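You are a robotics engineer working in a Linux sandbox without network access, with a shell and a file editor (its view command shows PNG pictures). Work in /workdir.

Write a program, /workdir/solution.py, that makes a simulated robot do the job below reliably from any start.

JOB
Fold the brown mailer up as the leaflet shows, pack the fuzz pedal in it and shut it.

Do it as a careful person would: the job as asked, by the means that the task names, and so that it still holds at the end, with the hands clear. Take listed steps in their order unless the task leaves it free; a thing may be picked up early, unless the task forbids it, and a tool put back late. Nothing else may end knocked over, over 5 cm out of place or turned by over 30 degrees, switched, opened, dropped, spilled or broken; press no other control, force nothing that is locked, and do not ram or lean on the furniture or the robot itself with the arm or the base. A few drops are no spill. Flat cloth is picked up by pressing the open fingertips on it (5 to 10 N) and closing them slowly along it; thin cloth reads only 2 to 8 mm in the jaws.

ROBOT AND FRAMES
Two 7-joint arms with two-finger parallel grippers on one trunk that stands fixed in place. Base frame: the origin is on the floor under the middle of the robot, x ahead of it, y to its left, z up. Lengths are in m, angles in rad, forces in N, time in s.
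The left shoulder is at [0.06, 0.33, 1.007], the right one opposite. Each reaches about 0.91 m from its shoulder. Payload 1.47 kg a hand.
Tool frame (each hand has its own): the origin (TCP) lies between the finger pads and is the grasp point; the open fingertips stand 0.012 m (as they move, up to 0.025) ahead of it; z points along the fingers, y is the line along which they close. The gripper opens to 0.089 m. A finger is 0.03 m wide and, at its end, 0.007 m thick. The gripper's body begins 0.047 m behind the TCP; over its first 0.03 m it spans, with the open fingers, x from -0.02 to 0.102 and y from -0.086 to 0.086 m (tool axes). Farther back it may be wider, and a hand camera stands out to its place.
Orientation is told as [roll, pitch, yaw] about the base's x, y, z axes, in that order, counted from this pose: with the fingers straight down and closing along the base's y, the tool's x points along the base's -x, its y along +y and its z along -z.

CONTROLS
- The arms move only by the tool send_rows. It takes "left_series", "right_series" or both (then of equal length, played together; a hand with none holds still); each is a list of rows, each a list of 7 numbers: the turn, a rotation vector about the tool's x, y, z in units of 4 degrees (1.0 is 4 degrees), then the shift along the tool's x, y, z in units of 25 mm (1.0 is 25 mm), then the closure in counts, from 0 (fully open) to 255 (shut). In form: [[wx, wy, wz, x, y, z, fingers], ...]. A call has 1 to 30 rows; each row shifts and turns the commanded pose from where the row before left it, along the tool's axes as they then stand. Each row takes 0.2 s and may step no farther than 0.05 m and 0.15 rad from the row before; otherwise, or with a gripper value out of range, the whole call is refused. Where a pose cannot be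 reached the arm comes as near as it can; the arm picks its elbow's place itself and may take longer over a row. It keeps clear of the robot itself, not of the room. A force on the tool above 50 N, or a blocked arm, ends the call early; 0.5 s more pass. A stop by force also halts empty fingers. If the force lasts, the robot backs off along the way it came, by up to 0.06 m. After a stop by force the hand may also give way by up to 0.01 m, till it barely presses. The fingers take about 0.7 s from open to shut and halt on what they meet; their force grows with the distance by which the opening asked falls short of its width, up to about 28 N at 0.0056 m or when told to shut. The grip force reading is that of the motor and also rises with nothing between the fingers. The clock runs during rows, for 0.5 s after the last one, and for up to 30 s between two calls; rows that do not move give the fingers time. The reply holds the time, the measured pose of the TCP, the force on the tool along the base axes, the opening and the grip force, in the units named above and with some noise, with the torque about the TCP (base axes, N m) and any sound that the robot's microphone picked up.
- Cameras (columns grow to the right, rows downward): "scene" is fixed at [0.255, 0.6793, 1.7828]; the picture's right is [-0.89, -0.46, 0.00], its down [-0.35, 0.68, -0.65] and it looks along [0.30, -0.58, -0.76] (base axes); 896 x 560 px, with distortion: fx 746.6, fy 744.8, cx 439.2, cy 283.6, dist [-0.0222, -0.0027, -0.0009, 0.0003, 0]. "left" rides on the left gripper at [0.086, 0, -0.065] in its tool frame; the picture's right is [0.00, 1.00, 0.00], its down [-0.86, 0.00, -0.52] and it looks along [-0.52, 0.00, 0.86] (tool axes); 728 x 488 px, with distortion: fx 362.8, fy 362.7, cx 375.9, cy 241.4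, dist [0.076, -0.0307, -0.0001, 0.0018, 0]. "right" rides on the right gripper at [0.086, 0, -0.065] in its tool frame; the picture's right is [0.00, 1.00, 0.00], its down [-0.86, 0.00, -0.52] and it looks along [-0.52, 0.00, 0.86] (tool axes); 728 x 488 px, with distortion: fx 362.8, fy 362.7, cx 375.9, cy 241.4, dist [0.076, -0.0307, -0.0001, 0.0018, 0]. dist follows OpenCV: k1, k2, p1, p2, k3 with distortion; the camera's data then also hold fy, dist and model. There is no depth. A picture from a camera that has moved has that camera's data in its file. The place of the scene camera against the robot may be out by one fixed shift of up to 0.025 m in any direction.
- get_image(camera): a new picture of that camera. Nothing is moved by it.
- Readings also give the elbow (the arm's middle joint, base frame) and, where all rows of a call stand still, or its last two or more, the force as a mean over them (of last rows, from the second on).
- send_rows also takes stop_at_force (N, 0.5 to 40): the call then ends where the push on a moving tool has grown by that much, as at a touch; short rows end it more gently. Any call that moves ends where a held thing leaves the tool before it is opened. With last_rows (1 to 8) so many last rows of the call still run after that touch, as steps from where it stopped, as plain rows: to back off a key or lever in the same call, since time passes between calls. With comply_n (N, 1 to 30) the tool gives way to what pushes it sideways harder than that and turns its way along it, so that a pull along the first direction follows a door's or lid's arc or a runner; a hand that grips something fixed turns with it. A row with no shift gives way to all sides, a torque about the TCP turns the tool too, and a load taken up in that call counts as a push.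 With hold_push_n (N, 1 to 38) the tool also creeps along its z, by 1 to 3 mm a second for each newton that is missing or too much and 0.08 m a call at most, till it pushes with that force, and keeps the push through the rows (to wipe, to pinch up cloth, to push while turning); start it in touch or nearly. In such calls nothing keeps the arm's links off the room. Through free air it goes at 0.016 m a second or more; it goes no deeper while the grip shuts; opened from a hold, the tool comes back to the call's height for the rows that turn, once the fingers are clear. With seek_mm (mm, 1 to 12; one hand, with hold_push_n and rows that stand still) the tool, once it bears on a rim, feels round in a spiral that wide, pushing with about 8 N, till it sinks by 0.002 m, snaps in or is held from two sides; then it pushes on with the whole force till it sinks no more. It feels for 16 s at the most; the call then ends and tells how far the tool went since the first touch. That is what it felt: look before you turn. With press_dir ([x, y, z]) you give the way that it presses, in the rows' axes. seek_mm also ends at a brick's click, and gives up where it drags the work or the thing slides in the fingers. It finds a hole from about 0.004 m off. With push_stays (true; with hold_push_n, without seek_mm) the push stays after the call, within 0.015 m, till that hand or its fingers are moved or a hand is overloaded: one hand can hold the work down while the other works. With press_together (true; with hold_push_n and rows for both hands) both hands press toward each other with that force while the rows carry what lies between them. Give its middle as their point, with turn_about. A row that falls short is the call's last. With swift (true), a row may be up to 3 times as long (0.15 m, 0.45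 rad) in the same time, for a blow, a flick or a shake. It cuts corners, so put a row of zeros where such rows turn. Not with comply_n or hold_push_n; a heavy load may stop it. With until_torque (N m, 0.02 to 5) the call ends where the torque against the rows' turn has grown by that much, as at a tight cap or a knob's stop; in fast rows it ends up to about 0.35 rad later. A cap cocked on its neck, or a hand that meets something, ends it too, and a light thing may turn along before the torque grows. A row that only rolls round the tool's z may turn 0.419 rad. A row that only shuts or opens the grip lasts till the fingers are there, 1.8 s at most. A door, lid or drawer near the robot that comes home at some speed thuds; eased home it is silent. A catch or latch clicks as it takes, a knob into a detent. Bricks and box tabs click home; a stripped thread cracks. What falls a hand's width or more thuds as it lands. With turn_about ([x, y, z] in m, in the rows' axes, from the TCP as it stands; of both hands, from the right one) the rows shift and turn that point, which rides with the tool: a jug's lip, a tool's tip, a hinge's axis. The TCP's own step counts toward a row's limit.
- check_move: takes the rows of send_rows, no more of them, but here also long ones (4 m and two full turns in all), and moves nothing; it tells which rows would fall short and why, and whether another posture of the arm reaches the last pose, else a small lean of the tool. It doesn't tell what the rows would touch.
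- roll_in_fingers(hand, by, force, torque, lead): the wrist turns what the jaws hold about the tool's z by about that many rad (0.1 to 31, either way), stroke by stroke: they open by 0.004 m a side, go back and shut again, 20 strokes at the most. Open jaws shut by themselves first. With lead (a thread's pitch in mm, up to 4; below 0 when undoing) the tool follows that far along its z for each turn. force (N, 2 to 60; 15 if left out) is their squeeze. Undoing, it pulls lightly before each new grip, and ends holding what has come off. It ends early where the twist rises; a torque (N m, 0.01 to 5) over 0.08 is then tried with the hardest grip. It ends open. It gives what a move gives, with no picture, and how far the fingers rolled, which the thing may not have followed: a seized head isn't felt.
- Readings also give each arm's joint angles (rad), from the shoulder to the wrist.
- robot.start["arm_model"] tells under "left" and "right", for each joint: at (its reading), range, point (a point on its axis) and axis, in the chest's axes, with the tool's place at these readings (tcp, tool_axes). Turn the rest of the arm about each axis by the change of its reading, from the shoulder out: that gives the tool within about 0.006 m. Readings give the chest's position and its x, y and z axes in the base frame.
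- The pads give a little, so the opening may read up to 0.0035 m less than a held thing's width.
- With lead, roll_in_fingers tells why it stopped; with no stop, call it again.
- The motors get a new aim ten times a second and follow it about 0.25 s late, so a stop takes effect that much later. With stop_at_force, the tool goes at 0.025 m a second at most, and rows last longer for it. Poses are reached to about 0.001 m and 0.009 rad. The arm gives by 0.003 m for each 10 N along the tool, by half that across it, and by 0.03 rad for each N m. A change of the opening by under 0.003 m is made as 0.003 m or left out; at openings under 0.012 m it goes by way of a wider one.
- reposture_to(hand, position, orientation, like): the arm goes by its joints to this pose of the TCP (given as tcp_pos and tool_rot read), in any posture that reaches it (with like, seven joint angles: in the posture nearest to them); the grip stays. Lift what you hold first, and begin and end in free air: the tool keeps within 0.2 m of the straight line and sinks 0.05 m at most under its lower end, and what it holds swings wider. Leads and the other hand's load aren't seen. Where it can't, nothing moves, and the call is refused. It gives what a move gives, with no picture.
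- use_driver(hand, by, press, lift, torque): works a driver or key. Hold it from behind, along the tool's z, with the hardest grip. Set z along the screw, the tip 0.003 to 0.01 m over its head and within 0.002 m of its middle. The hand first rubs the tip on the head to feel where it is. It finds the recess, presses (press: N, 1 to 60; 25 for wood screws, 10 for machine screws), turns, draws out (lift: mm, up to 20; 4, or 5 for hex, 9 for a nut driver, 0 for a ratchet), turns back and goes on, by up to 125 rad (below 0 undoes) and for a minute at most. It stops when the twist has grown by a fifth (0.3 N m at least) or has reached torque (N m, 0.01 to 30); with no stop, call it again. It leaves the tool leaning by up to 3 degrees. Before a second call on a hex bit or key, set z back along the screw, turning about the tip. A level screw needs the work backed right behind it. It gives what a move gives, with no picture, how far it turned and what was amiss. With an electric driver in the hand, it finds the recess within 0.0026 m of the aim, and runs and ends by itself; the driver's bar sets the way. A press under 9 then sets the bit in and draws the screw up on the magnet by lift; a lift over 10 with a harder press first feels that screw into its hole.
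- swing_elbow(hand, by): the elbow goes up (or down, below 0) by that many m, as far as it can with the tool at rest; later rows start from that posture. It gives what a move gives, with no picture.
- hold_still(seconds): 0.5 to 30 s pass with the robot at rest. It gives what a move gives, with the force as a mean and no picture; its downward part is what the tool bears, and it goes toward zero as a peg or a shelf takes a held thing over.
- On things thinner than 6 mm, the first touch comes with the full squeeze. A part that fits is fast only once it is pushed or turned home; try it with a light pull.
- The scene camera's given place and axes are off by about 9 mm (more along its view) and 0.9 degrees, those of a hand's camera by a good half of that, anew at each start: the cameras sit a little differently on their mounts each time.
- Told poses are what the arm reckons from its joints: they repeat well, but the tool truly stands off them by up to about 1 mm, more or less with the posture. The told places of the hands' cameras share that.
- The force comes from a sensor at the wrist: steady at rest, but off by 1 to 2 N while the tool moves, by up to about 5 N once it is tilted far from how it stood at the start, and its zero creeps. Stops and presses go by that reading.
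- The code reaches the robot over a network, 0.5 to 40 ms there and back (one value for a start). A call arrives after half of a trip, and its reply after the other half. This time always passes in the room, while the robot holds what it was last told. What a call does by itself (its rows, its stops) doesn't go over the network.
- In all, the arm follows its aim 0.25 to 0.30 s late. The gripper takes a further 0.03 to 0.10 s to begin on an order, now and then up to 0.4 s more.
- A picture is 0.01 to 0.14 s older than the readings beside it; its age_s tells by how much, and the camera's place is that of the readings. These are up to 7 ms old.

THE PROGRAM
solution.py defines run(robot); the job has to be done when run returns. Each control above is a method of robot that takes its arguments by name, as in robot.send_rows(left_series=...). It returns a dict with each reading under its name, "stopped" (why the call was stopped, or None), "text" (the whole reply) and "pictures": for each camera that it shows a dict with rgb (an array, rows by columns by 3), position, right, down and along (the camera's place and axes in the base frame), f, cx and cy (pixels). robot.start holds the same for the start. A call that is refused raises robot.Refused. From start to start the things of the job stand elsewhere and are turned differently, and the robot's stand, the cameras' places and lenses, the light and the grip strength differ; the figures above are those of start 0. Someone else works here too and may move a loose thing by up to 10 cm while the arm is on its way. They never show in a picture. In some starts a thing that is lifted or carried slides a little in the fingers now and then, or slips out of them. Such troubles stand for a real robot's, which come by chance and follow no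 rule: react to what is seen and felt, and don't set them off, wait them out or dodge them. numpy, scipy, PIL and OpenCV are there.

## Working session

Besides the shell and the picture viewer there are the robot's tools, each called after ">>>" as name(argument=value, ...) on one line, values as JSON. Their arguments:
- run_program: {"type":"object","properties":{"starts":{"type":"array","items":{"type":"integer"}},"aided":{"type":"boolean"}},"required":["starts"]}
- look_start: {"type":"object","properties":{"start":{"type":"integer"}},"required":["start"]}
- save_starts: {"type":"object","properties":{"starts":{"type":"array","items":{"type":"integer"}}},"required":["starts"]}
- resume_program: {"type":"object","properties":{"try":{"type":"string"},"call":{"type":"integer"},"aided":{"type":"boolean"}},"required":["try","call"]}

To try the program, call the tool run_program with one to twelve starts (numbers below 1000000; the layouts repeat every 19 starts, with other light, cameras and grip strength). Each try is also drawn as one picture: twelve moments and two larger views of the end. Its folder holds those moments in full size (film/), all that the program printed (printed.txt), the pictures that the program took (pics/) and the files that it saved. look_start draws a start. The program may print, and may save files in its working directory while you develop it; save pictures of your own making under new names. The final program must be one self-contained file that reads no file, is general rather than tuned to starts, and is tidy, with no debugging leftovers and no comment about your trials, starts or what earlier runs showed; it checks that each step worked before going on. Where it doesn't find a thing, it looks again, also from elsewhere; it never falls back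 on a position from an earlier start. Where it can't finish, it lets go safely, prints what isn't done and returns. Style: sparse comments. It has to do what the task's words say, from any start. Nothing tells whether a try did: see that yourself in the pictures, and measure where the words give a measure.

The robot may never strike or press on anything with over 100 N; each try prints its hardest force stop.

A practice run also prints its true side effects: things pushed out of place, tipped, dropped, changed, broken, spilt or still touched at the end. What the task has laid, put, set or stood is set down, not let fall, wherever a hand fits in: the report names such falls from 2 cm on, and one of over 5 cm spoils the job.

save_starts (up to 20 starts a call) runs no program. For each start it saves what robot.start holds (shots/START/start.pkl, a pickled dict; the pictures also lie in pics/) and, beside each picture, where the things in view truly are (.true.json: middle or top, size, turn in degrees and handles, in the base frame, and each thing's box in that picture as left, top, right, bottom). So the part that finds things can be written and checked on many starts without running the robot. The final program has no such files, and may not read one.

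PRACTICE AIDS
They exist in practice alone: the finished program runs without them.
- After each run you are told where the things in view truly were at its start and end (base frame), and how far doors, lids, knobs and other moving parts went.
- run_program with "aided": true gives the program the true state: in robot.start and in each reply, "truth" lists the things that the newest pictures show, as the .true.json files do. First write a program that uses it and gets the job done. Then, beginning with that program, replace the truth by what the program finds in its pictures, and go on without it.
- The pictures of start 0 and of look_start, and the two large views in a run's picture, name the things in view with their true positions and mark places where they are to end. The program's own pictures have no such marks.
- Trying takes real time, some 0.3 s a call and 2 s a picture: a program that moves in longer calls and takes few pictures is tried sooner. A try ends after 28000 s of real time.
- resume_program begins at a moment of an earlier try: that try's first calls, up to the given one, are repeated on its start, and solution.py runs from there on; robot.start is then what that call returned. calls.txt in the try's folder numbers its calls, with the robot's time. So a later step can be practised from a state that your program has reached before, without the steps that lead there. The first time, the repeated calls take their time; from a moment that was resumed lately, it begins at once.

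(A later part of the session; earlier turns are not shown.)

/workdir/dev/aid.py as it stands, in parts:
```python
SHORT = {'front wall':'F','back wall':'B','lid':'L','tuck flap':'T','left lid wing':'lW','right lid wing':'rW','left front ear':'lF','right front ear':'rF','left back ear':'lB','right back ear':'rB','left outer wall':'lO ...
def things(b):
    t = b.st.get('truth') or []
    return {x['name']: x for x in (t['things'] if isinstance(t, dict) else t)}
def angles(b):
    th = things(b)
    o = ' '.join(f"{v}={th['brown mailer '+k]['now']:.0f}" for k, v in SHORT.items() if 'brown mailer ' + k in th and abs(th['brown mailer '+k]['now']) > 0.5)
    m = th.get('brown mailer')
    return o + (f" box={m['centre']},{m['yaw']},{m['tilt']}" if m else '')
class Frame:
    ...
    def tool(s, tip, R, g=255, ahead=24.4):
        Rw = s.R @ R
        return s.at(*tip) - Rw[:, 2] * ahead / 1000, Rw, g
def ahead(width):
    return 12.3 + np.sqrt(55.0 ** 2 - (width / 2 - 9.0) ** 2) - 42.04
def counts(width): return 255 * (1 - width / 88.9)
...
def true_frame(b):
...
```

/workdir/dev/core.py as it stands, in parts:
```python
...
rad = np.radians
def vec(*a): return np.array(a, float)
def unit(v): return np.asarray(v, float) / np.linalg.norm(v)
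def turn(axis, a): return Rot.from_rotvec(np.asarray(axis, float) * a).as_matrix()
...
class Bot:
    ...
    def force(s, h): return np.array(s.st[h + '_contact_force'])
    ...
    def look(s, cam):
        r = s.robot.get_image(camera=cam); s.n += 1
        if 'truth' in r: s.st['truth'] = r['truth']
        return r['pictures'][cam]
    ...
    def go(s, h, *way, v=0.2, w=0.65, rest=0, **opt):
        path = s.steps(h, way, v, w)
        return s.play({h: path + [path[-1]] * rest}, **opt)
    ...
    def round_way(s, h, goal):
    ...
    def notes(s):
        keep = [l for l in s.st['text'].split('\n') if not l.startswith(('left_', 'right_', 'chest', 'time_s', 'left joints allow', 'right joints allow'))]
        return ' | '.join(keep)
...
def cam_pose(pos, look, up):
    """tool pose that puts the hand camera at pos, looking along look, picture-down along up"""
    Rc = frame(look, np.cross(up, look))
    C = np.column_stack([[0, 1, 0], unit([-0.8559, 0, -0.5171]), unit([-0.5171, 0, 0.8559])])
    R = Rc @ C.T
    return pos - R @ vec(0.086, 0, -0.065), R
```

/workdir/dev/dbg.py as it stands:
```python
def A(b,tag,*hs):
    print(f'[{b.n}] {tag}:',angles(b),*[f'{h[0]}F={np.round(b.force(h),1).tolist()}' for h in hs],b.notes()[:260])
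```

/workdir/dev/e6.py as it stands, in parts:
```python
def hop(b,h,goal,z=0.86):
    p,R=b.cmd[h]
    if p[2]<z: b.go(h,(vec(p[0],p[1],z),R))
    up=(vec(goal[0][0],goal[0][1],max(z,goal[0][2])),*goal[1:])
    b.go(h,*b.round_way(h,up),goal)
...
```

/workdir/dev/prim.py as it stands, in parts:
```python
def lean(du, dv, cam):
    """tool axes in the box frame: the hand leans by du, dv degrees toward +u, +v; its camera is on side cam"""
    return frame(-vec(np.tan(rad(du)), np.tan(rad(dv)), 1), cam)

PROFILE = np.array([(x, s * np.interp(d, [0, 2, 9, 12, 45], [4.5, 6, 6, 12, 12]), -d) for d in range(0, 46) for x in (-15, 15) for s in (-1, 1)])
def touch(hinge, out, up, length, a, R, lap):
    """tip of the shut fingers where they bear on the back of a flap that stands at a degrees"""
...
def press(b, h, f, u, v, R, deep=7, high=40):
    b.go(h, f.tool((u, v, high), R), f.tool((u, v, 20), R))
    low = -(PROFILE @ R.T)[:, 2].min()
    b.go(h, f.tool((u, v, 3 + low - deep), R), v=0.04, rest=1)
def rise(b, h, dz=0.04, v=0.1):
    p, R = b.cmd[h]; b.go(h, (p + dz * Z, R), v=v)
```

```bash
cd /workdir && sed -n '/^def hop/,/^def run/p' dev/e6.py | head -n -1 >> dev/prim.py && cat > dev/e7.py <<'EOF'
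def ear(b,h,f,su,sv,tops,R):
    th=things(b); wall=th.get('brown mailer '+('front' if sv<0 else 'back')+' wall',{'now':75})['now']
    def E(a):
        e=vec(su*np.cos(rad(a)),-sv*np.sin(rad(a)),0); n=vec(su*np.sin(rad(a)),sv*np.cos(rad(a)),0)
        P=PROFILE[:48]@R.T
        return f.tool(vec(su*72,sv*46,11)+26*e+n*(1.5-(P@n).min()),R)
    p=E(-25); q=p[0]-0.05*p[1][:,2]
    hop(b,h,(q,p[1],255),0.85); b.go(h,p); A(b,'ear start',h); last=-25
    for top in tops:
        b.go(h,*[E(a) for a in range(last+5,top+1,5)],v=0.06,rest=2); A(b,f'ear {top}',h); last=top
    b.go(h,*[E(a) for a in range(top,top-51,-10)],v=0.1); p,R=b.cmd[h]; b.go(h,(p+0.07*Z,R)); b.look('scene'); A(b,'rest')
def run(robot):
    b=Bot(robot); b.look('scene'); f=true_frame(b)
    RL=lean(-45,0,-Y); RP=lean(0,-30,X)
    b.go('right',f.tool((0,-120,200),lean(0,0,X)))
    rise(b,'left',0.05); press(b,'left',f,-45,18,RL,deep=10,high=60); A(b,'floor','left'); f=true_frame(b)
    T=lambda a: f.tool(touch(vec(15,-44,1.5),-Y,Z,55.5,a,RP,14),RP)
    b.go('right',f.tool((15,-125,60),RP),f.tool((15,-125,-25),RP),T(-8),v=0.15); A(b,'below')
    b.go('right',*[T(a) for a in range(-5,96,5)],v=0.06); R=RP
    RP=lean(10,-25,X)
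    b.go('right',*[T(a) for a in range(100,151,5)],v=0.06,rest=2); A(b,f'front','right','left')
    b.go('right',*[T(a) for a in range(150,59,-5)],v=0.1,rest=2); A(b,'rest')
    rise(b,'right',0.08); b.go('right',f.tool((160,-60,120),lean(15,0,X))); b.look('scene'); f=true_frame(b)
    RR=lean(45,0,-Y)
    ear(b,'right',f,1,-1,(60,100,130),RR); f=true_frame(b)
    b.go('right',f.tool((170,40,70),RR))
    ear(b,'right',f,1,1,(60,100,130),RR)
    b.look('right')
EOF
cat dev/core.py dev/kin.py dev/aid.py dev/prim.py dev/dbg.py dev/e7.py > solution.py; tail -3 runs/024_start0/calls.txt
```

```text
49 95.9 s send_rows
50 97.2 s send_rows
51 97.2 s get_image
```

>>> resume_program(try="024_start0", call=50, aided=true)

```text
start 0: the program ran to its end; ended at 158 s after 31 calls; force stops 0; side effects: pedal mailer is still touched; picture: runs/025_start0/film.png
truly, at the start (base frame, m): brown mailer middle [0.492, -0.023, 0.732], turned -104.0 degrees; fuzz pedal middle [0.633, -0.2, 0.745], turned -163.0 degrees; brown mailer inside top [0.496, -0.024, 0.733], turned -104.0 degrees; brown mailer left front ear middle [0.447, 0.083, 0.732], turned to -0.0 degrees (shut 90.0, open 0.0); brown mailer left outer wall middle [0.518, 0.077, 0.732], turned to -0.0 degrees (shut 90.0, open 0.0); brown mailer left wall top middle [0.525, 0.107, 0.732], turned to -0.0 degrees (shut 90.0, open 0.0); brown mailer left inner wall middle [0.533, 0.136, 0.732], turned to 0.0 degrees (shut 90.0, open 0.0); brown mailer front wall middle [0.423, -0.005, 0.732], turned to -0.0 degrees (shut 90.0, open 0.0); brown mailer left back ear middle [0.583, 0.048, 0.732], turned to 0.0 degrees (shut 90.0, open 0.0); black piano key middle [0.447, 0.286, 0.744], turned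 -88.0 degrees; brown mailer back wall middle [0.562, -0.041, 0.732], turned to -0.1 degrees (shut 90.0, open 0.0); brown mailer right inner wall middle [0.452, -0.182, 0.732], turned to 0.0 degrees (shut 90.0, open 0.0); brown mailer right wall top middle [0.459, -0.153, 0.732], turned to -0.0 degrees (shut 90.0, open 0.0); brown mailer right front ear middle [0.402, -0.094, 0.732], turned to -0.0 degrees (shut 90.0, open 0.0); brown mailer left lid wing middle [0.65, 0.024, 0.732], turned to -0.0 degrees (shut 90.0, open 0.0); brown mailer right outer wall middle [0.467, -0.123, 0.732], turned to -0.0 degrees (shut 90.0, open 0.0)
truly, at the end (base frame, m): brown mailer middle [0.387, -0.048, 0.731], turned -93.0 degrees; fuzz pedal middle [0.633, -0.2, 0.745], turned -163.0 degrees; brown mailer inside top [0.391, -0.048, 0.733], turned -93.0 degrees; brown mailer left back ear middle [0.446, 0.041, 0.755], turned to -1.2 degrees (shut 90.0, open 0.0); brown mailer left outer wall middle [0.392, 0.056, 0.732], turned to 1.4 degrees (shut 90.0, open 0.0); brown mailer right lid wing middle [0.459, -0.136, 0.823], turned to 4.4 degrees (shut 90.0, open 0.0); brown mailer left wall top middle [0.394, 0.087, 0.733], turned to 0.2 degrees (shut 90.0, open 0.0); brown mailer right back ear middle [0.421, -0.13, 0.762], turned to 64.6 degrees (shut 90.0, open 0.0); brown mailer back wall middle [0.441, -0.051, 0.757], turned to 67.3 degrees (shut 90.0, open 0.0); brown mailer left front ear middle [0.337, 0.046, 0.755], turned to -4.1 degrees (shut 90.0, open 0.0); brown mailer left lid wing middle [0.469, 0.032, 0.822], turned to 0.6 degrees (shut 90.0, open 0.0); brown mailer right front ear middle [0.345, -0.124, 0.762], turned to 70.1 degrees (shut 90.0, open 0.0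); brown mailer left inner wall middle [0.395, 0.116, 0.734], turned to -0.0 degrees (shut 90.0, open 0.0); brown mailer right outer wall middle [0.381, -0.151, 0.732], turned to -0.0 degrees (shut 90.0, open 0.0); brown mailer right wall top middle [0.379, -0.182, 0.732], turned to -0.0 degrees (shut 90.0, open 0.0); brown mailer front wall middle [0.332, -0.045, 0.757], turned to 67.6 degrees (shut 90.0, open 0.0)
truly, parts that move: brown mailer left front ear turns from 90 (shut) to 0 (open) degrees: -0 at the start, -16.3 to -0 on the way, -4.1 at the end; brown mailer left outer wall turns from 90 (shut) to 0 (open) degrees: -0 at the start, -0.1 to 2 on the way, 1.4 at the end; brown mailer left wall top turns from 90 (shut) to 0 (open) degrees: -0 at the start, -0 to 1.1 on the way, 0.2 at the end; brown mailer left inner wall turns from 90 (shut) to 0 (open) degrees: 0 at the start, 0 to 0 on the way, -0 at the end; brown mailer front wall turns from 90 (shut) to 0 (open) degrees: -0 at the start, -0 to 142.5 on the way, 67.6 at the end; brown mailer left back ear turns from 90 (shut) to 0 (open) degrees: 0 at the start, -3.3 to 0.3 on the way, -1.2 at the end; brown mailer back wall turns from 90 (shut) to 0 (open) degrees: -0.1 at the start, -0.1 to 137.2 on the way, 67.3 at the end; brown mailer right inner wall turns from 90 (shut) to 0 (open) degrees: 0 at the start, 0 to 0 on the way, -0 at the end
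[5] floor: F=1 B=69 L=5 T=1 lW=1 lB=-1 rB=-1 lO=1 box=[0.383, -0.044, 0.731],-95.0,0 lF=[-3.9, 9.3, 45.9] 
[6] below: F=1 B=69 L=5 T=1 lW=1 lB=-1 lO=1 box=[0.383, -0.044, 0.731],-95.0,0 
[8] front: F=142 B=69 L=5 lW=1 lF=-16 rF=-16 lB=-1 rB=-1 lO=1 box=[0.386, -0.046, 0.731],-93.0,0 rF=[-6.7, -1.1, 8.3] lF=[-1.7, 5.8, 44.5] 
[9] rest: F=75 B=69 L=5 T=1 lW=1 lF=-4 rF=-4 lB=-1 lO=1 box=[0.386, -0.047, 0.731],-93.0,0 
[14] ear start: F=75 B=69 L=5 lW=1 lF=-4 rF=-4 rB=-1 lO=1 box=[0.386, -0.047, 0.731],-93.0,0 rF=[-0.4, -0.4, -1.0] 
[15] ear 60: F=81 B=69 L=5 lW=1 lF=-4 rF=60 rB=-1 lO=1 box=[0.387, -0.048, 0.731],-93.0,0 rF=[-0.9, -1.2, -0.9] 
[16] ear 100: F=79 B=69 L=5 lW=1 lF=-4 rF=101 rB=-1 lO=1 box=[0.387, -0.048, 0.732],-93.0,0 rF=[-1.4, -3.9, -1.1] 
[17] ear 130: F=73 B=69 L=5 lW=1 lF=-4 rF=134 rB=-1 lO=1 box=[0.387, -0.048, 0.731],-93.0,0 rF=[0.1, -1.8, -0.7] 
[20] rest: F=68 B=69 L=5 lW=1 lF=-4 rF=70 rB=-1 lO=1 box=[0.387, -0.048, 0.731],-93.0,0 
[24] ear start: F=68 B=63 L=5 lW=1 rW=2 lF=-4 rB=-1 lO=2 box=[0.387, -0.048, 0.732],-93.0,1 rF=[2.4, -18.5, 7.1] 
[25] ear 60: B=78 L=4 lW=1 rW=4 lF=-4 rF=70 rB=60 lO=1 box=[0.387, -0.048, 0.731],-93.0,0 rF=[0.3, -1.2, -1.1] 
[26] ear 100: F=68 B=75 lW=1 rW=4 lF=-4 rF=70 rB=93 lO=1 box=[0.387, -0.048, 0.732],-93.0,0 rF=[0.1, -3.1, -1.1] 
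[27] ear 130: F=68 B=74 lW=1 rW=4 lF=-4 rF=70 rB=124 lO=1 box=[0.387, -0.048, 0.731],-93.0,0 rF=[-1.1, -1.9, -0.9] 
[30] rest: F=68 B=67 L=4 lW=1 rW=4 lF=-4 rF=70 rB=65 lO=1 box=[0.387, -0.048, 0.731],-93.0,0
```

View /workdir/runs/025_start0/film.png

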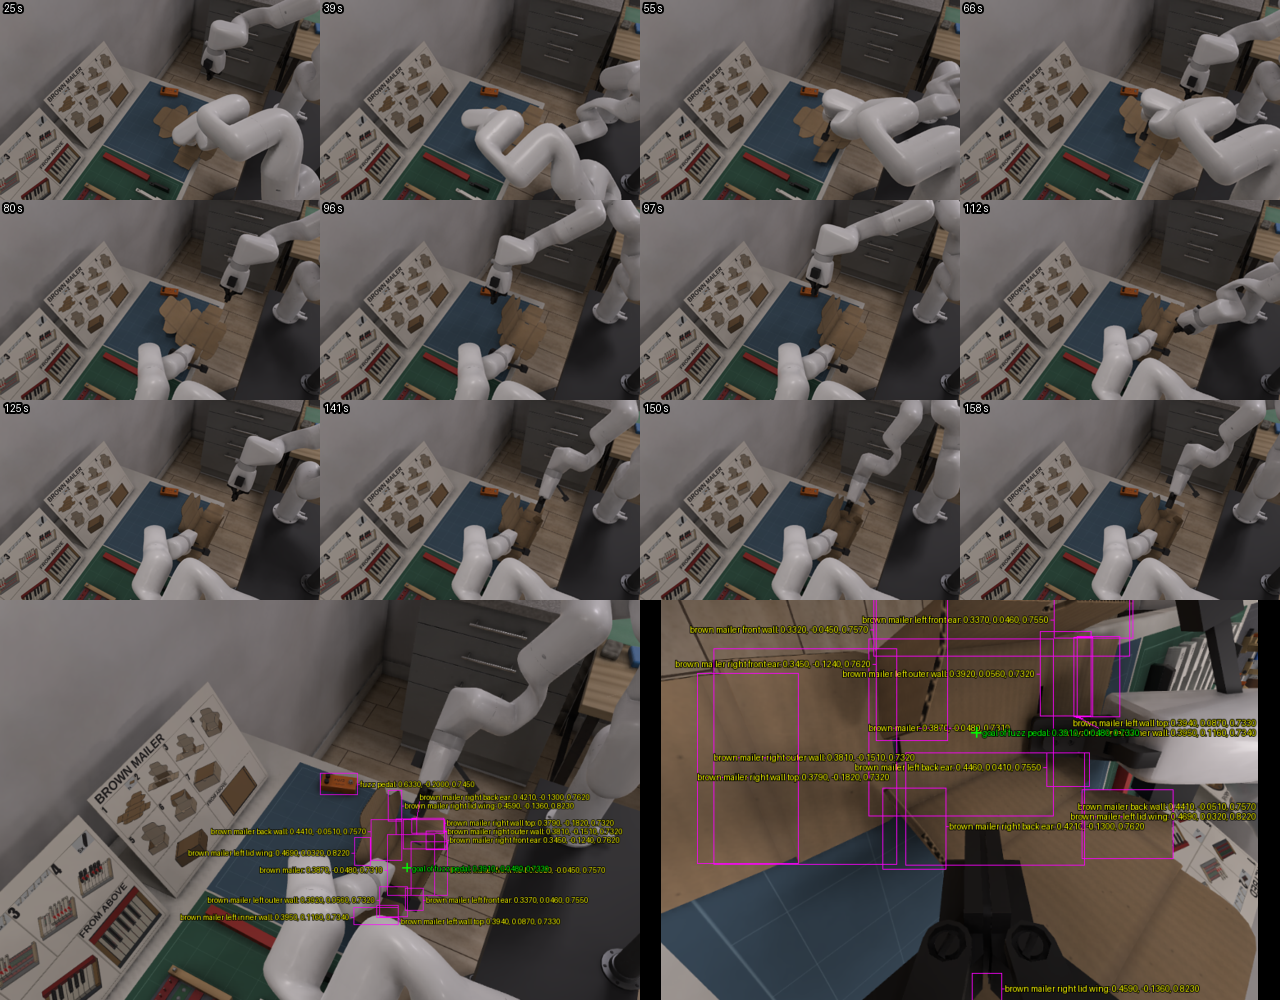

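```bash
cd /workdir
cat > dev/e8.py <<'EOF'
def wall_grip(f,u,a,R0,w,r=25):
    Rw=turn(X,rad(90-a))@R0
    p,R,g=f.tool(vec(u,-44,1.5)+r*vec(0,-np.cos(rad(a)),np.sin(rad(a))),Rw,counts(w) if w else 255)
    return p,R,g
def run(robot):
    b=Bot(robot); b.look('scene')
    b.go('right',(vec(0.42,-0.3,0.92),b.cmd['right'][1]))
    rise(b,'left',0.08); f=true_frame(b); a=things(b)['brown mailer front wall']['now']
    RG=lean(-25,0,-X)
    hop(b,'left',wall_grip(f,-30,a,RG,40,r=85),0.88); b.go('left',wall_grip(f,-30,a,RG,40),v=0.08); A(b,'around','left')
    b.go('left',wall_grip(f,-30,a,RG,0),rest=4); A(b,'pinch','left'); print(b.st['left_grip_width'])
    up=lambda f,dz: Frame(f.o+dz*Z,f.yaw)
    g=Frame((0.45,-0.03,0.73),rad(-90))
    b.go('left',wall_grip(up(f,0.03),-30,a-4,RG,0),wall_grip(up(g,0.03),-30,a-4,RG,0),v=0.1,rest=2); b.look('scene'); A(b,'lifted','left')
    RS=lean(35,0,-Y); f=g
    T=lambda a,R=RS: f.tool(touch(vec(75.5,0,1.5),X,Z,119,a,R,16),R)
    hop(b,'right',f.tool((235,0,10),RS),0.86); b.go('right',f.tool((196,0,9),RS),v=0.08); A(b,'under','right')
    b.go('left',wall_grip(f,-30,a,RG,0),*[wall_grip(up(f,-0.004),-30,x,RG,0) for x in (a,(a+90)/2,90)],v=0.05,rest=2); A(b,'down','left','right')
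    last=10
    for top in (30,60,80,95):
        b.go('right',*[T(x,lean(np.interp(x,[40,90],[35,20]),0,-Y)) for x in range(last+5,top+1,5)],v=0.08,rest=2); A(b,f'side {top}','right','left'); last=top
    R=lean(0,0,-Y)
    b.go('right',f.tool((62,0,100),lean(15,0,-Y)),f.tool((45,0,88),R),v=0.05,rest=2); A(b,'over','right','left')
    def J(ua,z,w): return f.tool((ua+w/2,0,z),R,counts(w),ahead(w))
    b.go('right',*[J(45,88,w) for w in range(5,51,5)],rest=2); A(b,'open','right')
    for ua,z,w in ((38,72,50),(38,57,50),(40,45,50),(42,35,48),(48,25,38),(56,20,26),(62,20,16),(66,20,12),(72.5,20,0)):
        b.go('right',J(ua,z,w),v=0.03,rest=4); A(b,f'roll {ua} {z} {w} w={b.st["right_grip_width"]}','right')
    b.look('right')
    b.go('right',J(57,20,30),rest=4); b.go('right',J(57,90,30)); A(b,'off'); b.look('scene'); b.look('right')
EOF
cat dev/core.py dev/kin.py dev/aid.py dev/prim.py dev/dbg.py dev/e8.py > solution.py; tail -3 runs/025_start0/calls.txt
```

```text
79 157.8 s send_rows
80 157.9 s get_image
81 157.9 s get_image
```

>>> resume_program(try="025_start0", call=79, aided=true)

```text
start 0: the program ran to its end; ended at 216 s after 33 calls; force stops 0; side effects: pedal mailer is still touched; pedal mailer front is still touched; picture: runs/026_start0/film.png
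truly, at the start (base frame, m): brown mailer middle [0.492, -0.023, 0.732], turned -104.0 degrees; fuzz pedal middle [0.633, -0.2, 0.745], turned -163.0 degrees; brown mailer inside top [0.496, -0.024, 0.733], turned -104.0 degrees; brown mailer left front ear middle [0.447, 0.083, 0.732], turned to -0.0 degrees (shut 90.0, open 0.0); brown mailer left outer wall middle [0.518, 0.077, 0.732], turned to -0.0 degrees (shut 90.0, open 0.0); brown mailer left wall top middle [0.525, 0.107, 0.732], turned to -0.0 degrees (shut 90.0, open 0.0); brown mailer left inner wall middle [0.533, 0.136, 0.732], turned to 0.0 degrees (shut 90.0, open 0.0); brown mailer front wall middle [0.423, -0.005, 0.732], turned to -0.0 degrees (shut 90.0, open 0.0); brown mailer left back ear middle [0.583, 0.048, 0.732], turned to 0.0 degrees (shut 90.0, open 0.0); black piano key middle [0.447, 0.286, 0.744], turned -88.0 degrees; brown mailer back wall middle [0.562, -0.041, 0.732], turned to -0.1 degrees (shut 90.0, open 0.0); brown mailer right inner wall middle [0.452, -0.182, 0.732], turned to 0.0 degrees (shut 90.0, open 0.0); brown mailer right wall top middle [0.459, -0.153, 0.732], turned to -0.0 degrees (shut 90.0, open 0.0); brown mailer right front ear middle [0.402, -0.094, 0.732], turned to -0.0 degrees (shut 90.0, open 0.0); brown mailer left lid wing middle [0.65, 0.024, 0.732], turned to -0.0 degrees (shut 90.0, open 0.0); brown mailer right outer wall middle [0.467, -0.123, 0.732], turned to -0.0 degrees (shut 90.0, open 0.0)
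truly, at the end (base frame, m): brown mailer middle [0.452, -0.031, 0.732], turned -89.0 degrees; fuzz pedal middle [0.633, -0.2, 0.745], turned -163.0 degrees; brown mailer inside top [0.456, -0.031, 0.733], turned -89.0 degrees; brown mailer front wall middle [0.408, -0.031, 0.759], turned to 89.9 degrees (shut 90.0, open 0.0); brown mailer left front ear middle [0.406, 0.06, 0.757], turned to -4.0 degrees (shut 90.0, open 0.0); brown mailer left outer wall middle [0.451, 0.073, 0.732], turned to 0.3 degrees (shut 90.0, open 0.0); brown mailer right lid wing middle [0.532, -0.114, 0.822], turned to 4.5 degrees (shut 90.0, open 0.0); brown mailer right front ear middle [0.427, -0.11, 0.757], turned to 70.3 degrees (shut 90.0, open 0.0); brown mailer right back ear middle [0.492, -0.111, 0.762], turned to 64.4 degrees (shut 90.0, open 0.0); brown mailer left wall top middle [0.451, 0.103, 0.732], turned to 0.2 degrees (shut 90.0, open 0.0); brown mailer back wall middle [0.507, -0.03, 0.757], turned to 66.1 degrees (shut 90.0, open 0.0); brown mailer left back ear middle [0.506, 0.061, 0.755], turned to -1.1 degrees (shut 90.0, open 0.0); brown mailer lid middle [0.533, -0.03, 0.822], turned to 4.2 degrees (shut 90.0, open 0.0); brown mailer right outer wall middle [0.453, -0.134, 0.732], turned to 0.5 degrees (shut 90.0, open 0.0); brown mailer right wall top middle [0.454, -0.165, 0.732], turned to 1.2 degrees (shut 90.0, open 0.0); brown mailer tuck flap middle [0.554, -0.03, 0.884], turned to 1.3 degrees (shut 90.0, open 0.0)
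truly, parts that move: brown mailer left front ear turns from 90 (shut) to 0 (open) degrees: -0 at the start, -16.3 to -0 on the way, -4 at the end; brown mailer left outer wall turns from 90 (shut) to 0 (open) degrees: -0 at the start, -0.1 to 2 on the way, 0.3 at the end; brown mailer left wall top turns from 90 (shut) to 0 (open) degrees: -0 at the start, -0 to 1.1 on the way, 0.2 at the end; brown mailer left inner wall turns from 90 (shut) to 0 (open) degrees: 0 at the start, 0 to 0 on the way, -0 at the end; brown mailer front wall turns from 90 (shut) to 0 (open) degrees: -0 at the start, -0 to 142.5 on the way, 89.9 at the end; brown mailer left back ear turns from 90 (shut) to 0 (open) degrees: 0 at the start, -1.2 to 0 on the way, -1.1 at the end; brown mailer back wall turns from 90 (shut) to 0 (open) degrees: -0.1 at the start, -0.1 to 77.8 on the way, 66.1 at the end; brown mailer right inner wall turns from 90 (shut) to 0 (open) degrees: 0 at the start, 0 to 1.1 on the way, 1.1 at the end
6 B=67 L=4 lW=1 lF=-4 rF=70 lB=-1 rB=64 box=[0.441, -0.029, 0.75],-90.0,8 lF=[-0.1, 0.4, -0.4] 
[12] under: F=56 B=67 lW=1 lF=-4 rF=70 lB=-1 rB=64 box=[0.441, -0.03, 0.75],-90.0,8 rF=[-0.1, -0.3, -0.8] 
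[13] down: F=90 B=66 lW=1 lF=-4 rF=70 lB=-1 rB=64 rT=1 rI=1 box=[0.45, -0.032, 0.731],-89.0,0 lF=[-4.3, 1.7, 16.4] rF=[0.0, -0.4, -0.9] 
[14] side 30: F=90 B=66 rW=4 lF=-4 rF=70 lB=-1 rB=64 rT=1 rI=1 box=[0.451, -0.031, 0.732],-89.0,0 rF=[-0.4, -0.3, -0.9] lF=[-2.6, -1.9, 14.5] 
[15] side 60: F=90 B=66 rW=4 lF=-4 rF=70 lB=-1 rB=64 rT=1 rI=1 box=[0.451, -0.031, 0.732],-89.0,0 rF=[-0.1, -0.1, -0.8] lF=[-3.3, 0.4, 14.4] 
[16] side 80: F=90 B=66 rW=4 lF=-4 rF=70 lB=-1 rB=64 rT=1 rI=1 box=[0.451, -0.031, 0.732],-89.0,0 rF=[0.0, -0.3, -0.6] lF=[-2.9, -1.1, 16.2] 
[17] side 95: F=90 B=66 L=4 T=1 rW=4 lF=-4 rF=70 lB=-1 rB=64 box=[0.451, -0.031, 0.732],-89.0,0 rF=[-0.1, -0.4, -0.3] lF=[-1.6, -1.6, 13.2] 
[18] over: F=90 B=66 L=4 T=1 rW=4 lF=-4 rF=70 lB=-1 rB=64 box=[0.451, -0.031, 0.732],-89.0,0 rF=[0.3, -0.3, -0.1] lF=[-3.1, -0.6, 16.0] 
[19] open: F=90 B=66 L=4 T=1 rW=4 lF=-4 rF=70 lB=-1 rB=64 rT=1 box=[0.452, -0.031, 0.732],-89.0,0 rF=[0.2, 0.1, 0.0] 
[20] roll 38 72 50 w=0.0495: F=90 B=66 L=4 rW=4 lF=-4 rF=70 lB=-1 rB=64 rT=1 box=[0.452, -0.031, 0.732],-89.0,0 rF=[0.1, 0.0, -0.1] 
[21] roll 38 57 50 w=0.0495: F=90 B=66 L=4 rW=4 lF=-4 rF=70 lB=-1 rB=64 rT=1 rI=1 box=[0.452, -0.031, 0.732],-89.0,0 rF=[0.3, -0.1, 0.2] 
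[22] roll 40 45 50 w=0.0495: F=90 B=66 L=4 rW=4 lF=-4 rF=70 lB=-1 rB=64 rT=1 rI=1 box=[0.452, -0.031, 0.731],-89.0,0 rF=[0.4, -0.1, -0.1] 
[23] roll 42 35 48 w=0.0495: F=90 B=66 L=4 rW=4 lF=-4 rF=70 lB=-1 rB=64 rT=1 rI=1 box=[0.452, -0.031, 0.732],-89.0,0 rF=[0.1, -0.3, 0.0] 
[24] roll 48 25 38 w=0.0374: F=90 B=66 L=4 rW=4 lF=-4 rF=74 lB=-1 rB=64 rT=1 rI=1 box=[0.452, -0.031, 0.732],-89.0,0 rF=[0.1, -0.1, 0.1] 
[25] roll 56 20 26 w=0.0257: F=90 B=66 L=4 rW=4 lF=-4 rF=80 lB=-1 rB=64 rT=1 rI=1 box=[0.452, -0.031, 0.732],-89.0,0 rF=[0.3, -0.4, 0.0] 
[26] roll 62 20 16 w=0.0156: F=90 B=66 L=4 rW=4 lF=-4 rF=86 lB=-1 rB=64 rT=1 rI=1 box=[0.452, -0.031, 0.732],-89.0,0 rF=[0.3, -0.1, 0.0] 
[27] roll 66 20 12 w=0.0117: F=90 B=66 L=4 rW=4 lF=-4 rF=86 lB=-1 rB=64 rT=1 rI=1 box=[0.452, -0.031, 0.732],-89.0,0 rF=[0.4, -0.1, 0.1] 
[28] roll 72.5 20 0 w=0.0031: F=90 B=66 L=4 rW=4 lF=-4 rF=90 lB=-1 rB=64 rT=1 rI=1 box=[0.452, -0.031, 0.732],-89.0,0 rF=[0.8, -2.7, 1.2] 
[31] off: F=90 B=66 L=4 T=1 rW=4 lF=-4 rF=70 lB=-1 rB=64 rT=1 box=[0.452, -0.031, 0.732],-89.0,0
```

```bash
cd /workdir && sed -n '/^def wall_grip/,/^def run/p' dev/e8.py | head -n -1 >> dev/prim.py && cat > dev/e9.py <<'EOF'
def run(robot):
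    b=Bot(robot); b.look('scene')
    b.go('right',(vec(0.45,-0.3,0.9),b.cmd['right'][1],255))
    RG=lean(-25,0,-X); a=68
    up=lambda f,dz: Frame(f.o+dz*Z,f.yaw)
    f=Frame((0.45,-0.03,0.73),rad(-90))
    b.go('left',wall_grip(f,-30,a,RG,0),wall_grip(up(f,0.055),-30,a-10,RG,0),v=0.1,rest=2); b.look('scene'); A(b,'lifted','left')
    RS=lean(35,0,-Y)
    T=lambda a,R=RS,lap=28: f.tool(touch(vec(75.5,0,1.5),X,Z,119,a,R,lap),R)
    b.go('right',f.tool((225,0,12),RS)); b.go('right',T(20),v=0.08); A(b,'under','right')
    b.go('left',wall_grip(up(f,0.01),-30,a-5,RG,0),*[wall_grip(up(f,-0.004),-30,x,RG,0) for x in (a,(a+90)/2,90)],v=0.05,rest=2); A(b,'down','left','right')
    last=20
    for top in (40,60,80,95):
        b.go('right',*[T(x,lean(np.interp(x,[40,90],[35,20]),0,-Y),np.interp(x,[20,60],[28,20])) for x in range(last+5,top+1,5)],v=0.08,rest=2); A(b,f'side {top}','right','left'); last=top
    R=lean(0,0,-Y)
    b.go('right',f.tool((62,0,100),lean(15,0,-Y)),f.tool((45,0,88),R),v=0.05,rest=2); A(b,'over','right','left')
    def J(ua,z,w): return f.tool((ua+w/2,0,z),R,counts(w),ahead(w))
    b.go('right',*[J(45,88,w) for w in range(5,51,5)],rest=2); A(b,'open','right')
    for ua,z,w in ((38,72,50),(38,57,50),(40,45,50),(42,35,48),(48,25,38),(56,20,26),(62,20,16),(72.5,20,0)):
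        b.go('right',J(ua,z,w),v=0.03,rest=4); A(b,f'roll {ua} {z} {w} w={b.st["right_grip_width"]}','right')
    b.look('right')
    b.go('right',J(57,20,30),rest=4); b.go('right',J(57,90,30)); A(b,'off'); b.look('scene'); b.look('right')
EOF
cat > dev/dbg.py <<'EOF'
_last={}
def A(b,tag,*hs):
    now=angles(b).split(' box=')[0].split(); m=things(b).get('brown mailer')
    d=dict(x.split('=') for x in now); ch=[]
    for k,v in SHORT.items():
        t=things(b).get('brown mailer '+k)
        if t is not None and abs(t['now']-_last.get(v,0))>1.4: ch.append(f"{v}={t['now']:.0f}"); _last[v]=t['now']
    if m and (m['centre'],m['yaw'],m['tilt'])!=_last.get('m'): _last['m']=(m['centre'],m['yaw'],m['tilt']); ch.append('box=%d,%d,%d/%d/%d'%(*np.round(np.array(m['centre'])*1000),m['yaw'],m['tilt']))
    print(f'[{b.n}] {tag}:',*ch,*[f'{h[0]}F=%.1f,%.1f,%.1f'%tuple(b.force(h)) for h in hs],b.notes()[:260])
EOF
cat dev/core.py dev/kin.py dev/aid.py dev/prim.py dev/dbg.py dev/e9.py > solution.py; tail -3 runs/026_start0/calls.txt
```

```text
110 215.6 s send_rows
111 215.6 s get_image
112 215.7 s get_image
```

>>> resume_program(try="026_start0", call=110, aided=true)

```text
start 0: the program ran to its end; ended at 256 s after 26 calls; force stops 0; side effects: pedal mailer front is still touched; picture: runs/027_start0/film.png
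truly, at the start (base frame, m): brown mailer middle [0.492, -0.023, 0.732], turned -104.0 degrees; fuzz pedal middle [0.633, -0.2, 0.745], turned -163.0 degrees; brown mailer inside top [0.496, -0.024, 0.733], turned -104.0 degrees; brown mailer left front ear middle [0.447, 0.083, 0.732], turned to -0.0 degrees (shut 90.0, open 0.0); brown mailer left outer wall middle [0.518, 0.077, 0.732], turned to -0.0 degrees (shut 90.0, open 0.0); brown mailer left wall top middle [0.525, 0.107, 0.732], turned to -0.0 degrees (shut 90.0, open 0.0); brown mailer left inner wall middle [0.533, 0.136, 0.732], turned to 0.0 degrees (shut 90.0, open 0.0); brown mailer front wall middle [0.423, -0.005, 0.732], turned to -0.0 degrees (shut 90.0, open 0.0); brown mailer left back ear middle [0.583, 0.048, 0.732], turned to 0.0 degrees (shut 90.0, open 0.0); black piano key middle [0.447, 0.286, 0.744], turned -88.0 degrees; brown mailer back wall middle [0.562, -0.041, 0.732], turned to -0.1 degrees (shut 90.0, open 0.0); brown mailer right inner wall middle [0.452, -0.182, 0.732], turned to 0.0 degrees (shut 90.0, open 0.0); brown mailer right wall top middle [0.459, -0.153, 0.732], turned to -0.0 degrees (shut 90.0, open 0.0); brown mailer right front ear middle [0.402, -0.094, 0.732], turned to -0.0 degrees (shut 90.0, open 0.0); brown mailer left lid wing middle [0.65, 0.024, 0.732], turned to -0.0 degrees (shut 90.0, open 0.0); brown mailer right outer wall middle [0.467, -0.123, 0.732], turned to -0.0 degrees (shut 90.0, open 0.0)
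truly, at the end (base frame, m): brown mailer middle [0.448, -0.03, 0.735], turned -90.0 degrees; fuzz pedal middle [0.633, -0.2, 0.745], turned -163.0 degrees; brown mailer inside top [0.452, -0.03, 0.736], turned -90.0 degrees; brown mailer front wall middle [0.404, -0.03, 0.765], turned to 87.4 degrees (shut 90.0, open 0.0); brown mailer left front ear middle [0.403, 0.061, 0.762], turned to -4.0 degrees (shut 90.0, open 0.0); brown mailer right wall top middle [0.451, -0.102, 0.792], turned to 80.5 degrees (shut 90.0, open 0.0); brown mailer right inner wall middle [0.45, -0.099, 0.766], turned to 98.7 degrees (shut 90.0, open 0.0); brown mailer right outer wall middle [0.45, -0.106, 0.764], turned to 89.5 degrees (shut 90.0, open 0.0); brown mailer left outer wall middle [0.448, 0.073, 0.734], turned to 1.0 degrees (shut 90.0, open 0.0); brown mailer right front ear middle [0.423, -0.102, 0.764], turned to 89.3 degrees (shut 90.0, open 0.0); brown mailer right back ear middle [0.489, -0.102, 0.765], turned to 89.1 degrees (shut 90.0, open 0.0); brown mailer right lid wing middle [0.537, -0.113, 0.819], turned to 4.5 degrees (shut 90.0, open 0.0); brown mailer left wall top middle [0.448, 0.104, 0.734], turned to 0.2 degrees (shut 90.0, open 0.0); brown mailer back wall middle [0.506, -0.03, 0.756], turned to 62.6 degrees (shut 90.0, open 0.0); brown mailer left back ear middle [0.505, 0.061, 0.754], turned to -1.1 degrees (shut 90.0, open 0.0); brown mailer lid middle [0.539, -0.029, 0.818], turned to 4.2 degrees (shut 90.0, open 0.0)
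truly, parts that move: brown mailer left front ear turns from 90 (shut) to 0 (open) degrees: -0 at the start, -4.1 to -0 on the way, -4 at the end; brown mailer left outer wall turns from 90 (shut) to 0 (open) degrees: -0 at the start, -0 to 1.9 on the way, 1 at the end; brown mailer left wall top turns from 90 (shut) to 0 (open) degrees: -0 at the start, -0 to 0.2 on the way, 0.2 at the end; brown mailer left inner wall turns from 90 (shut) to 0 (open) degrees: 0 at the start, 0 to 0 on the way, 0 at the end; brown mailer front wall turns from 90 (shut) to 0 (open) degrees: -0 at the start, -0 to 90.1 on the way, 87.4 at the end; brown mailer left back ear turns from 90 (shut) to 0 (open) degrees: 0 at the start, -1.2 to 0 on the way, -1.1 at the end; brown mailer back wall turns from 90 (shut) to 0 (open) degrees: -0.1 at the start, -0.1 to 67.3 on the way, 62.6 at the end; brown mailer right inner wall turns from 90 (shut) to 0 (open) degrees: 0 at the start, 0 to 107.8 on the way, 98.7 at the end
[4] lifted: F=56 B=66 L=4 lF=-4 rF=70 rB=64 box=439,-31,793/-91/3 lF=-0.3,0.6,-0.3 
[6] under: box=438,-29,792/-90/4 rF=0.8,-3.2,-0.7 
[7] down: F=87 lO=2 rO=9 rT=6 rI=6 box=448,-30,736/-90/4 lF=0.0,1.5,0.0 rF=-0.2,-1.9,-0.8 
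[8] side 40: rW=4 rO=22 rT=14 rI=13 box=448,-30,737/-90/4 rF=0.4,-1.3,-1.6 lF=-1.1,0.8,1.0 
[9] side 60: rF=82 rO=46 rT=16 rI=7 box=448,-30,736/-90/4 rF=0.5,-1.2,-0.3 lF=-0.5,0.8,0.0 
[10] side 80: B=63 rF=86 rB=77 rO=68 rF=0.2,-0.9,-0.6 lF=-0.6,0.9,-0.3 
[11] side 95: rF=89 rB=87 rO=86 rT=15 rF=-0.5,-1.0,-0.5 lF=0.2,0.6,0.0 
[12] over: rB=90 rO=90 rT=44 rI=12 box=448,-30,736/-90/3 rF=0.3,-0.4,1.5 lF=0.2,0.9,-0.9 
[13] open: rT=46 rI=10 rF=0.2,-0.1,1.1 
[14] roll 38 72 50 w=0.0499: rT=70 box=449,-30,736/-90/3 rF=-0.5,-0.1,1.3 
[15] roll 38 57 50 w=0.0499: rT=93 box=448,-30,736/-90/3 rF=0.1,-0.5,1.5 
[16] roll 40 45 50 w=0.0499: rT=100 rI=22 rF=0.1,0.7,2.6 
[17] roll 42 35 48 w=0.0476: rI=38 rF=0.3,0.9,1.8 
[18] roll 48 25 38 w=0.0382: rI=53 rF=0.1,1.3,1.1 
[19] roll 56 20 26 w=0.0273: rI=59 box=448,-31,735/-90/3 rF=-1.0,3.9,4.2 
[20] roll 62 20 16 w=0.0195: rO=89 rT=84 rI=81 rF=-0.6,3.7,4.4 
[21] roll 72.5 20 0 w=0.0094: rT=72 rI=108 box=448,-30,734/-90/3 rF=-0.5,2.1,3.4 
[24] off: rT=80 rI=99 box=448,-30,735/-90/3
```

```bash
cd /workdir
ls runs/027_start0/pics | tail; cat > dev/e10.py <<'EOF'
def run(robot):
    b=Bot(robot); b.look('scene'); f=true_frame(b); A(b,'start')
    f=Frame((0.449,-0.03,0.73),rad(-90))
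    p,R=b.cmd['left']; b.go('left',(p-0.006*Z,R),v=0.03,rest=2); A(b,'pressed','left')
    RB=lean(35,0,-Y)
    b.go('right',f.tool((200,0,100),RB,255),f.tool((200,110,60),RB),f.tool((55,100,25),RB),v=0.15); A(b,'behind','right')
    for v in (75,66,60,56):
        b.go('right',f.tool((55,v,25),RB),v=0.03,rest=2); A(b,f'push {v}','right','left')
    b.go('right',f.tool((55,100,25),RB),v=0.03,rest=2); A(b,'released','right')
    b.go('right',f.tool((200,110,60),RB))
    p,R=b.cmd['left']; b.go('left',(p+0.004*Z,R),v=0.03); p,R=b.cmd['left']; b.go('left',(p,R,120),rest=4); A(b,'front let go')
    rise(b,'left',0.1); b.look('scene'); A(b,'free')
    b.go('left',(vec(0.4,0.25,0.95),b.cmd['left'][1]))
    p,R=cam_pose(vec(0.40,-0.02,0.93),unit(vec(0.05,-0.05,-0.19)),-X)
    hop(b,'right',(p,R,0),0.95); b.look('right'); b.look('scene'); A(b,'end')
EOF
cat dev/core.py dev/kin.py dev/aid.py dev/prim.py dev/dbg.py dev/e10.py > solution.py; tail -3 runs/027_start0/calls.txt
```

```text
144_scene.json
144_scene.png
147_scene.json
147_scene.png
167_right.json
167_right.png
170_scene.json
170_scene.png
171_right.json
171_right.png
134 255.6 s send_rows
135 255.6 s get_image
136 255.7 s get_image
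```

>>> resume_program(try="027_start0", call=134, aided=true)

```text
start 0: the program ran to its end; ended at 286 s after 19 calls; force stops 0; side effects: none; picture: runs/028_start0/film.png
truly, at the start (base frame, m): brown mailer middle [0.492, -0.023, 0.732], turned -104.0 degrees; fuzz pedal middle [0.633, -0.2, 0.745], turned -163.0 degrees; brown mailer inside top [0.496, -0.024, 0.733], turned -104.0 degrees; brown mailer left front ear middle [0.447, 0.083, 0.732], turned to -0.0 degrees (shut 90.0, open 0.0); brown mailer left outer wall middle [0.518, 0.077, 0.732], turned to -0.0 degrees (shut 90.0, open 0.0); brown mailer left wall top middle [0.525, 0.107, 0.732], turned to -0.0 degrees (shut 90.0, open 0.0); brown mailer left inner wall middle [0.533, 0.136, 0.732], turned to 0.0 degrees (shut 90.0, open 0.0); brown mailer front wall middle [0.423, -0.005, 0.732], turned to -0.0 degrees (shut 90.0, open 0.0); brown mailer left back ear middle [0.583, 0.048, 0.732], turned to 0.0 degrees (shut 90.0, open 0.0); black piano key middle [0.447, 0.286, 0.744], turned -88.0 degrees; brown mailer back wall middle [0.562, -0.041, 0.732], turned to -0.1 degrees (shut 90.0, open 0.0); brown mailer right inner wall middle [0.452, -0.182, 0.732], turned to 0.0 degrees (shut 90.0, open 0.0); brown mailer right wall top middle [0.459, -0.153, 0.732], turned to -0.0 degrees (shut 90.0, open 0.0); brown mailer right front ear middle [0.402, -0.094, 0.732], turned to -0.0 degrees (shut 90.0, open 0.0); brown mailer left lid wing middle [0.65, 0.024, 0.732], turned to -0.0 degrees (shut 90.0, open 0.0); brown mailer right outer wall middle [0.467, -0.123, 0.732], turned to -0.0 degrees (shut 90.0, open 0.0)
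truly, at the end (base frame, m): brown mailer middle [0.447, -0.029, 0.731], turned -90.0 degrees; fuzz pedal middle [0.633, -0.2, 0.745], turned -163.0 degrees; brown mailer inside top [0.451, -0.029, 0.733], turned -90.0 degrees; brown mailer front wall middle [0.403, -0.029, 0.759], turned to 90.4 degrees (shut 90.0, open 0.0); brown mailer right wall top middle [0.447, -0.102, 0.787], turned to 81.4 degrees (shut 90.0, open 0.0); brown mailer right front ear middle [0.422, -0.101, 0.757], turned to 89.3 degrees (shut 90.0, open 0.0); brown mailer right inner wall middle [0.447, -0.098, 0.761], turned to 97.7 degrees (shut 90.0, open 0.0); brown mailer right outer wall middle [0.447, -0.105, 0.759], turned to 89.5 degrees (shut 90.0, open 0.0); brown mailer left front ear middle [0.402, 0.062, 0.757], turned to -3.9 degrees (shut 90.0, open 0.0); brown mailer right back ear middle [0.494, -0.101, 0.763], turned to 89.8 degrees (shut 90.0, open 0.0); brown mailer back wall middle [0.509, -0.029, 0.752], turned to 49.2 degrees (shut 90.0, open 0.0); brown mailer lid middle [0.542, -0.029, 0.813], turned to 20.8 degrees (shut 90.0, open 0.0); brown mailer right lid wing middle [0.534, -0.111, 0.815], turned to 23.5 degrees (shut 90.0, open 0.0); brown mailer left outer wall middle [0.447, 0.075, 0.732], turned to 0.4 degrees (shut 90.0, open 0.0); brown mailer left back ear middle [0.509, 0.062, 0.751], turned to -1.1 degrees (shut 90.0, open 0.0); brown mailer tuck flap middle [0.564, -0.029, 0.875], turned to 1.2 degrees (shut 90.0, open 0.0)
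truly, parts that move: brown mailer left front ear turns from 90 (shut) to 0 (open) degrees: -0 at the start, -4 to -0 on the way, -3.9 at the end; brown mailer left outer wall turns from 90 (shut) to 0 (open) degrees: -0 at the start, -0 to 1.9 on the way, 0.4 at the end; brown mailer left wall top turns from 90 (shut) to 0 (open) degrees: -0 at the start, -0 to 0.2 on the way, 0.2 at the end; brown mailer left inner wall turns from 90 (shut) to 0 (open) degrees: 0 at the start, 0 to 0 on the way, -0 at the end; brown mailer front wall turns from 90 (shut) to 0 (open) degrees: -0 at the start, -0 to 91.4 on the way, 90.4 at the end; brown mailer left back ear turns from 90 (shut) to 0 (open) degrees: 0 at the start, -1.1 to 0 on the way, -1.1 at the end; brown mailer back wall turns from 90 (shut) to 0 (open) degrees: -0.1 at the start, -0.1 to 66.1 on the way, 49.2 at the end; brown mailer right inner wall turns from 90 (shut) to 0 (open) degrees: 0 at the start, 0 to 107.8 on the way, 97.7 at the end
[1] start: F=87 B=63 L=4 rW=4 lF=-4 rF=89 rB=89 rO=90 rT=80 rI=99 box=448,-30,735/-90/3 
[2] pressed: F=90 box=448,-30,732/-90/0 lF=-0.5,-0.1,1.2 
[3] behind: B=52 L=24 rW=21 box=452,-19,732/-83/0 rF=5.4,-16.3,11.2 
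[4] push 75: L=45 rW=44 box=453,-18,732/-82/0 rF=2.1,-11.1,5.0 lF=-3.3,9.8,3.3 
[5] push 66: B=55 box=452,-18,732/-83/0 rF=4.9,-12.0,3.8 lF=-4.9,13.2,4.5 
[6] push 60: B=59 rW=46 rB=91 box=451,-18,731/-84/0 rF=3.2,-12.2,4.3 lF=-5.4,13.2,4.7 
[7] push 56: B=61 L=43 rF=5.1,-12.9,3.7 lF=-5.7,14.0,6.0 
[8] released: B=49 L=40 rW=40 box=457,-17,732/-81/1 rF=-2.1,-9.0,10.2 
[11] front let go: rW=24 box=447,-29,731/-90/0 
[13] free: L=21 
[19] end:
```

```bash
cd /workdir && ls runs/028_start0/pics | tail -4
```

```text
191_right.json
191_right.png
192_scene.json
192_scene.png
```

```bash
cd /workdir && python3 -c "
import cv2,numpy as np
a=cv2.imread('runs/028_start0/pics/191_right.png'); b=cv2.imread('runs/028_start0/pics/192_scene.png')[200:444,380:680]
b=cv2.resize(b,None,fx=2,fy=2,interpolation=cv2.INTER_CUBIC)
cv2.imwrite('dbg/a.png',np.hstack([a,b]))"
```

```text
(no output)
```

View /workdir/dbg/a.png

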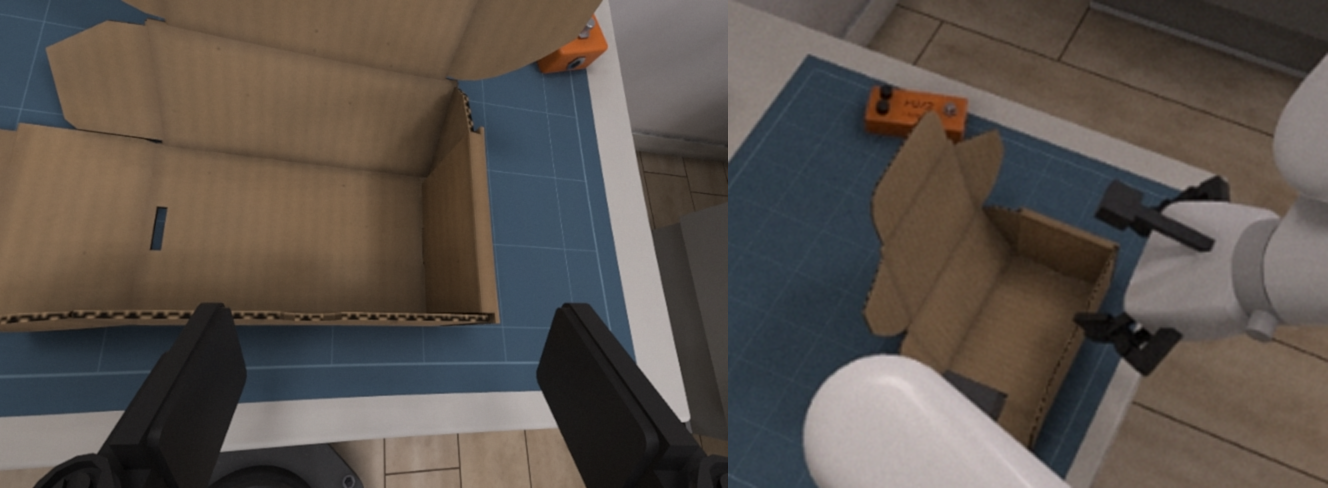

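```bash
cd /workdir
cat > dev/e11.py <<'EOF'
def run(robot):
    b=Bot(robot); b.look('scene'); f=true_frame(b); A(b,'start')
    f=Frame((0.449,-0.03,0.73),rad(-90))
    p,R=b.cmd['left']; b.go('left',(p-0.008*Z,R),v=0.03,rest=2); A(b,'pressed','left')
    RB=lean(25,0,X)
    T=lambda a: f.tool(touch(vec(35,44,1.5),Y,Z,186,a,RB,22),RB)
    b.go('right',f.tool((200,0,100),b.cmd['right'][1] if 0 else lean(0,0,-Y),255))
    b.go('right',*b.round_way('right',f.tool((220,0,150),RB)))
    b.go('right',f.tool((150,170,220),RB),f.tool((35,170,200),RB),T(55),v=0.15); A(b,'behind','right')
    for a in (75,85,95,105,115):
        b.go('right',T(a-5),T(a),v=0.05,rest=2); A(b,f'push {a}','right')
    b.go('right',*[T(a) for a in range(110,54,-5)],v=0.1,rest=2); A(b,'released','right')
    b.go('right',*[T(a) for a in range(60,116,5)],v=0.1,rest=2); A(b,'again','right')
    for v,z in ((10,130),(25,105),(15,95),(20,80)):
        b.go('right',f.tool((35,v,z),RB),v=0.05,rest=2); A(b,f'push {v},{z}','right')
    b.go('right',f.tool((35,15,135),RB),*[T(a) for a in range(100,54,-5)],v=0.1,rest=2); A(b,'released','right')
    b.go('right',f.tool((150,170,220),RB),f.tool((220,0,150),RB))
    RR=lean(0,0,-Y)
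    b.go('right',*b.round_way('right',f.tool((72,0,130),RR,140)))
    b.go('right',f.tool((72,0,25),RR,140),v=0.1); b.go('right',f.tool((72,0,25),RR,255),rest=3); A(b,'side pinched','right','left')
    RG=lean(-25,0,-X); up=lambda f,dz: Frame(f.o+dz*Z,f.yaw); g=up(f,-0.011)
    for a in (85,80,70,60,70,80,85,90,92):
        p,R,_=wall_grip(f,-30,a,RG,0); p=p+turn(Y,rad(a-90))@vec(0,0,-0.011)
        b.go('left',(p,R),v=0.03,rest=3); A(b,f'front {a} T={np.round(b.st["left_torque"],2)}','left')
EOF
cat dev/core.py dev/kin.py dev/aid.py dev/prim.py dev/dbg.py dev/e11.py > solution.py
```

```text
(no output)
```

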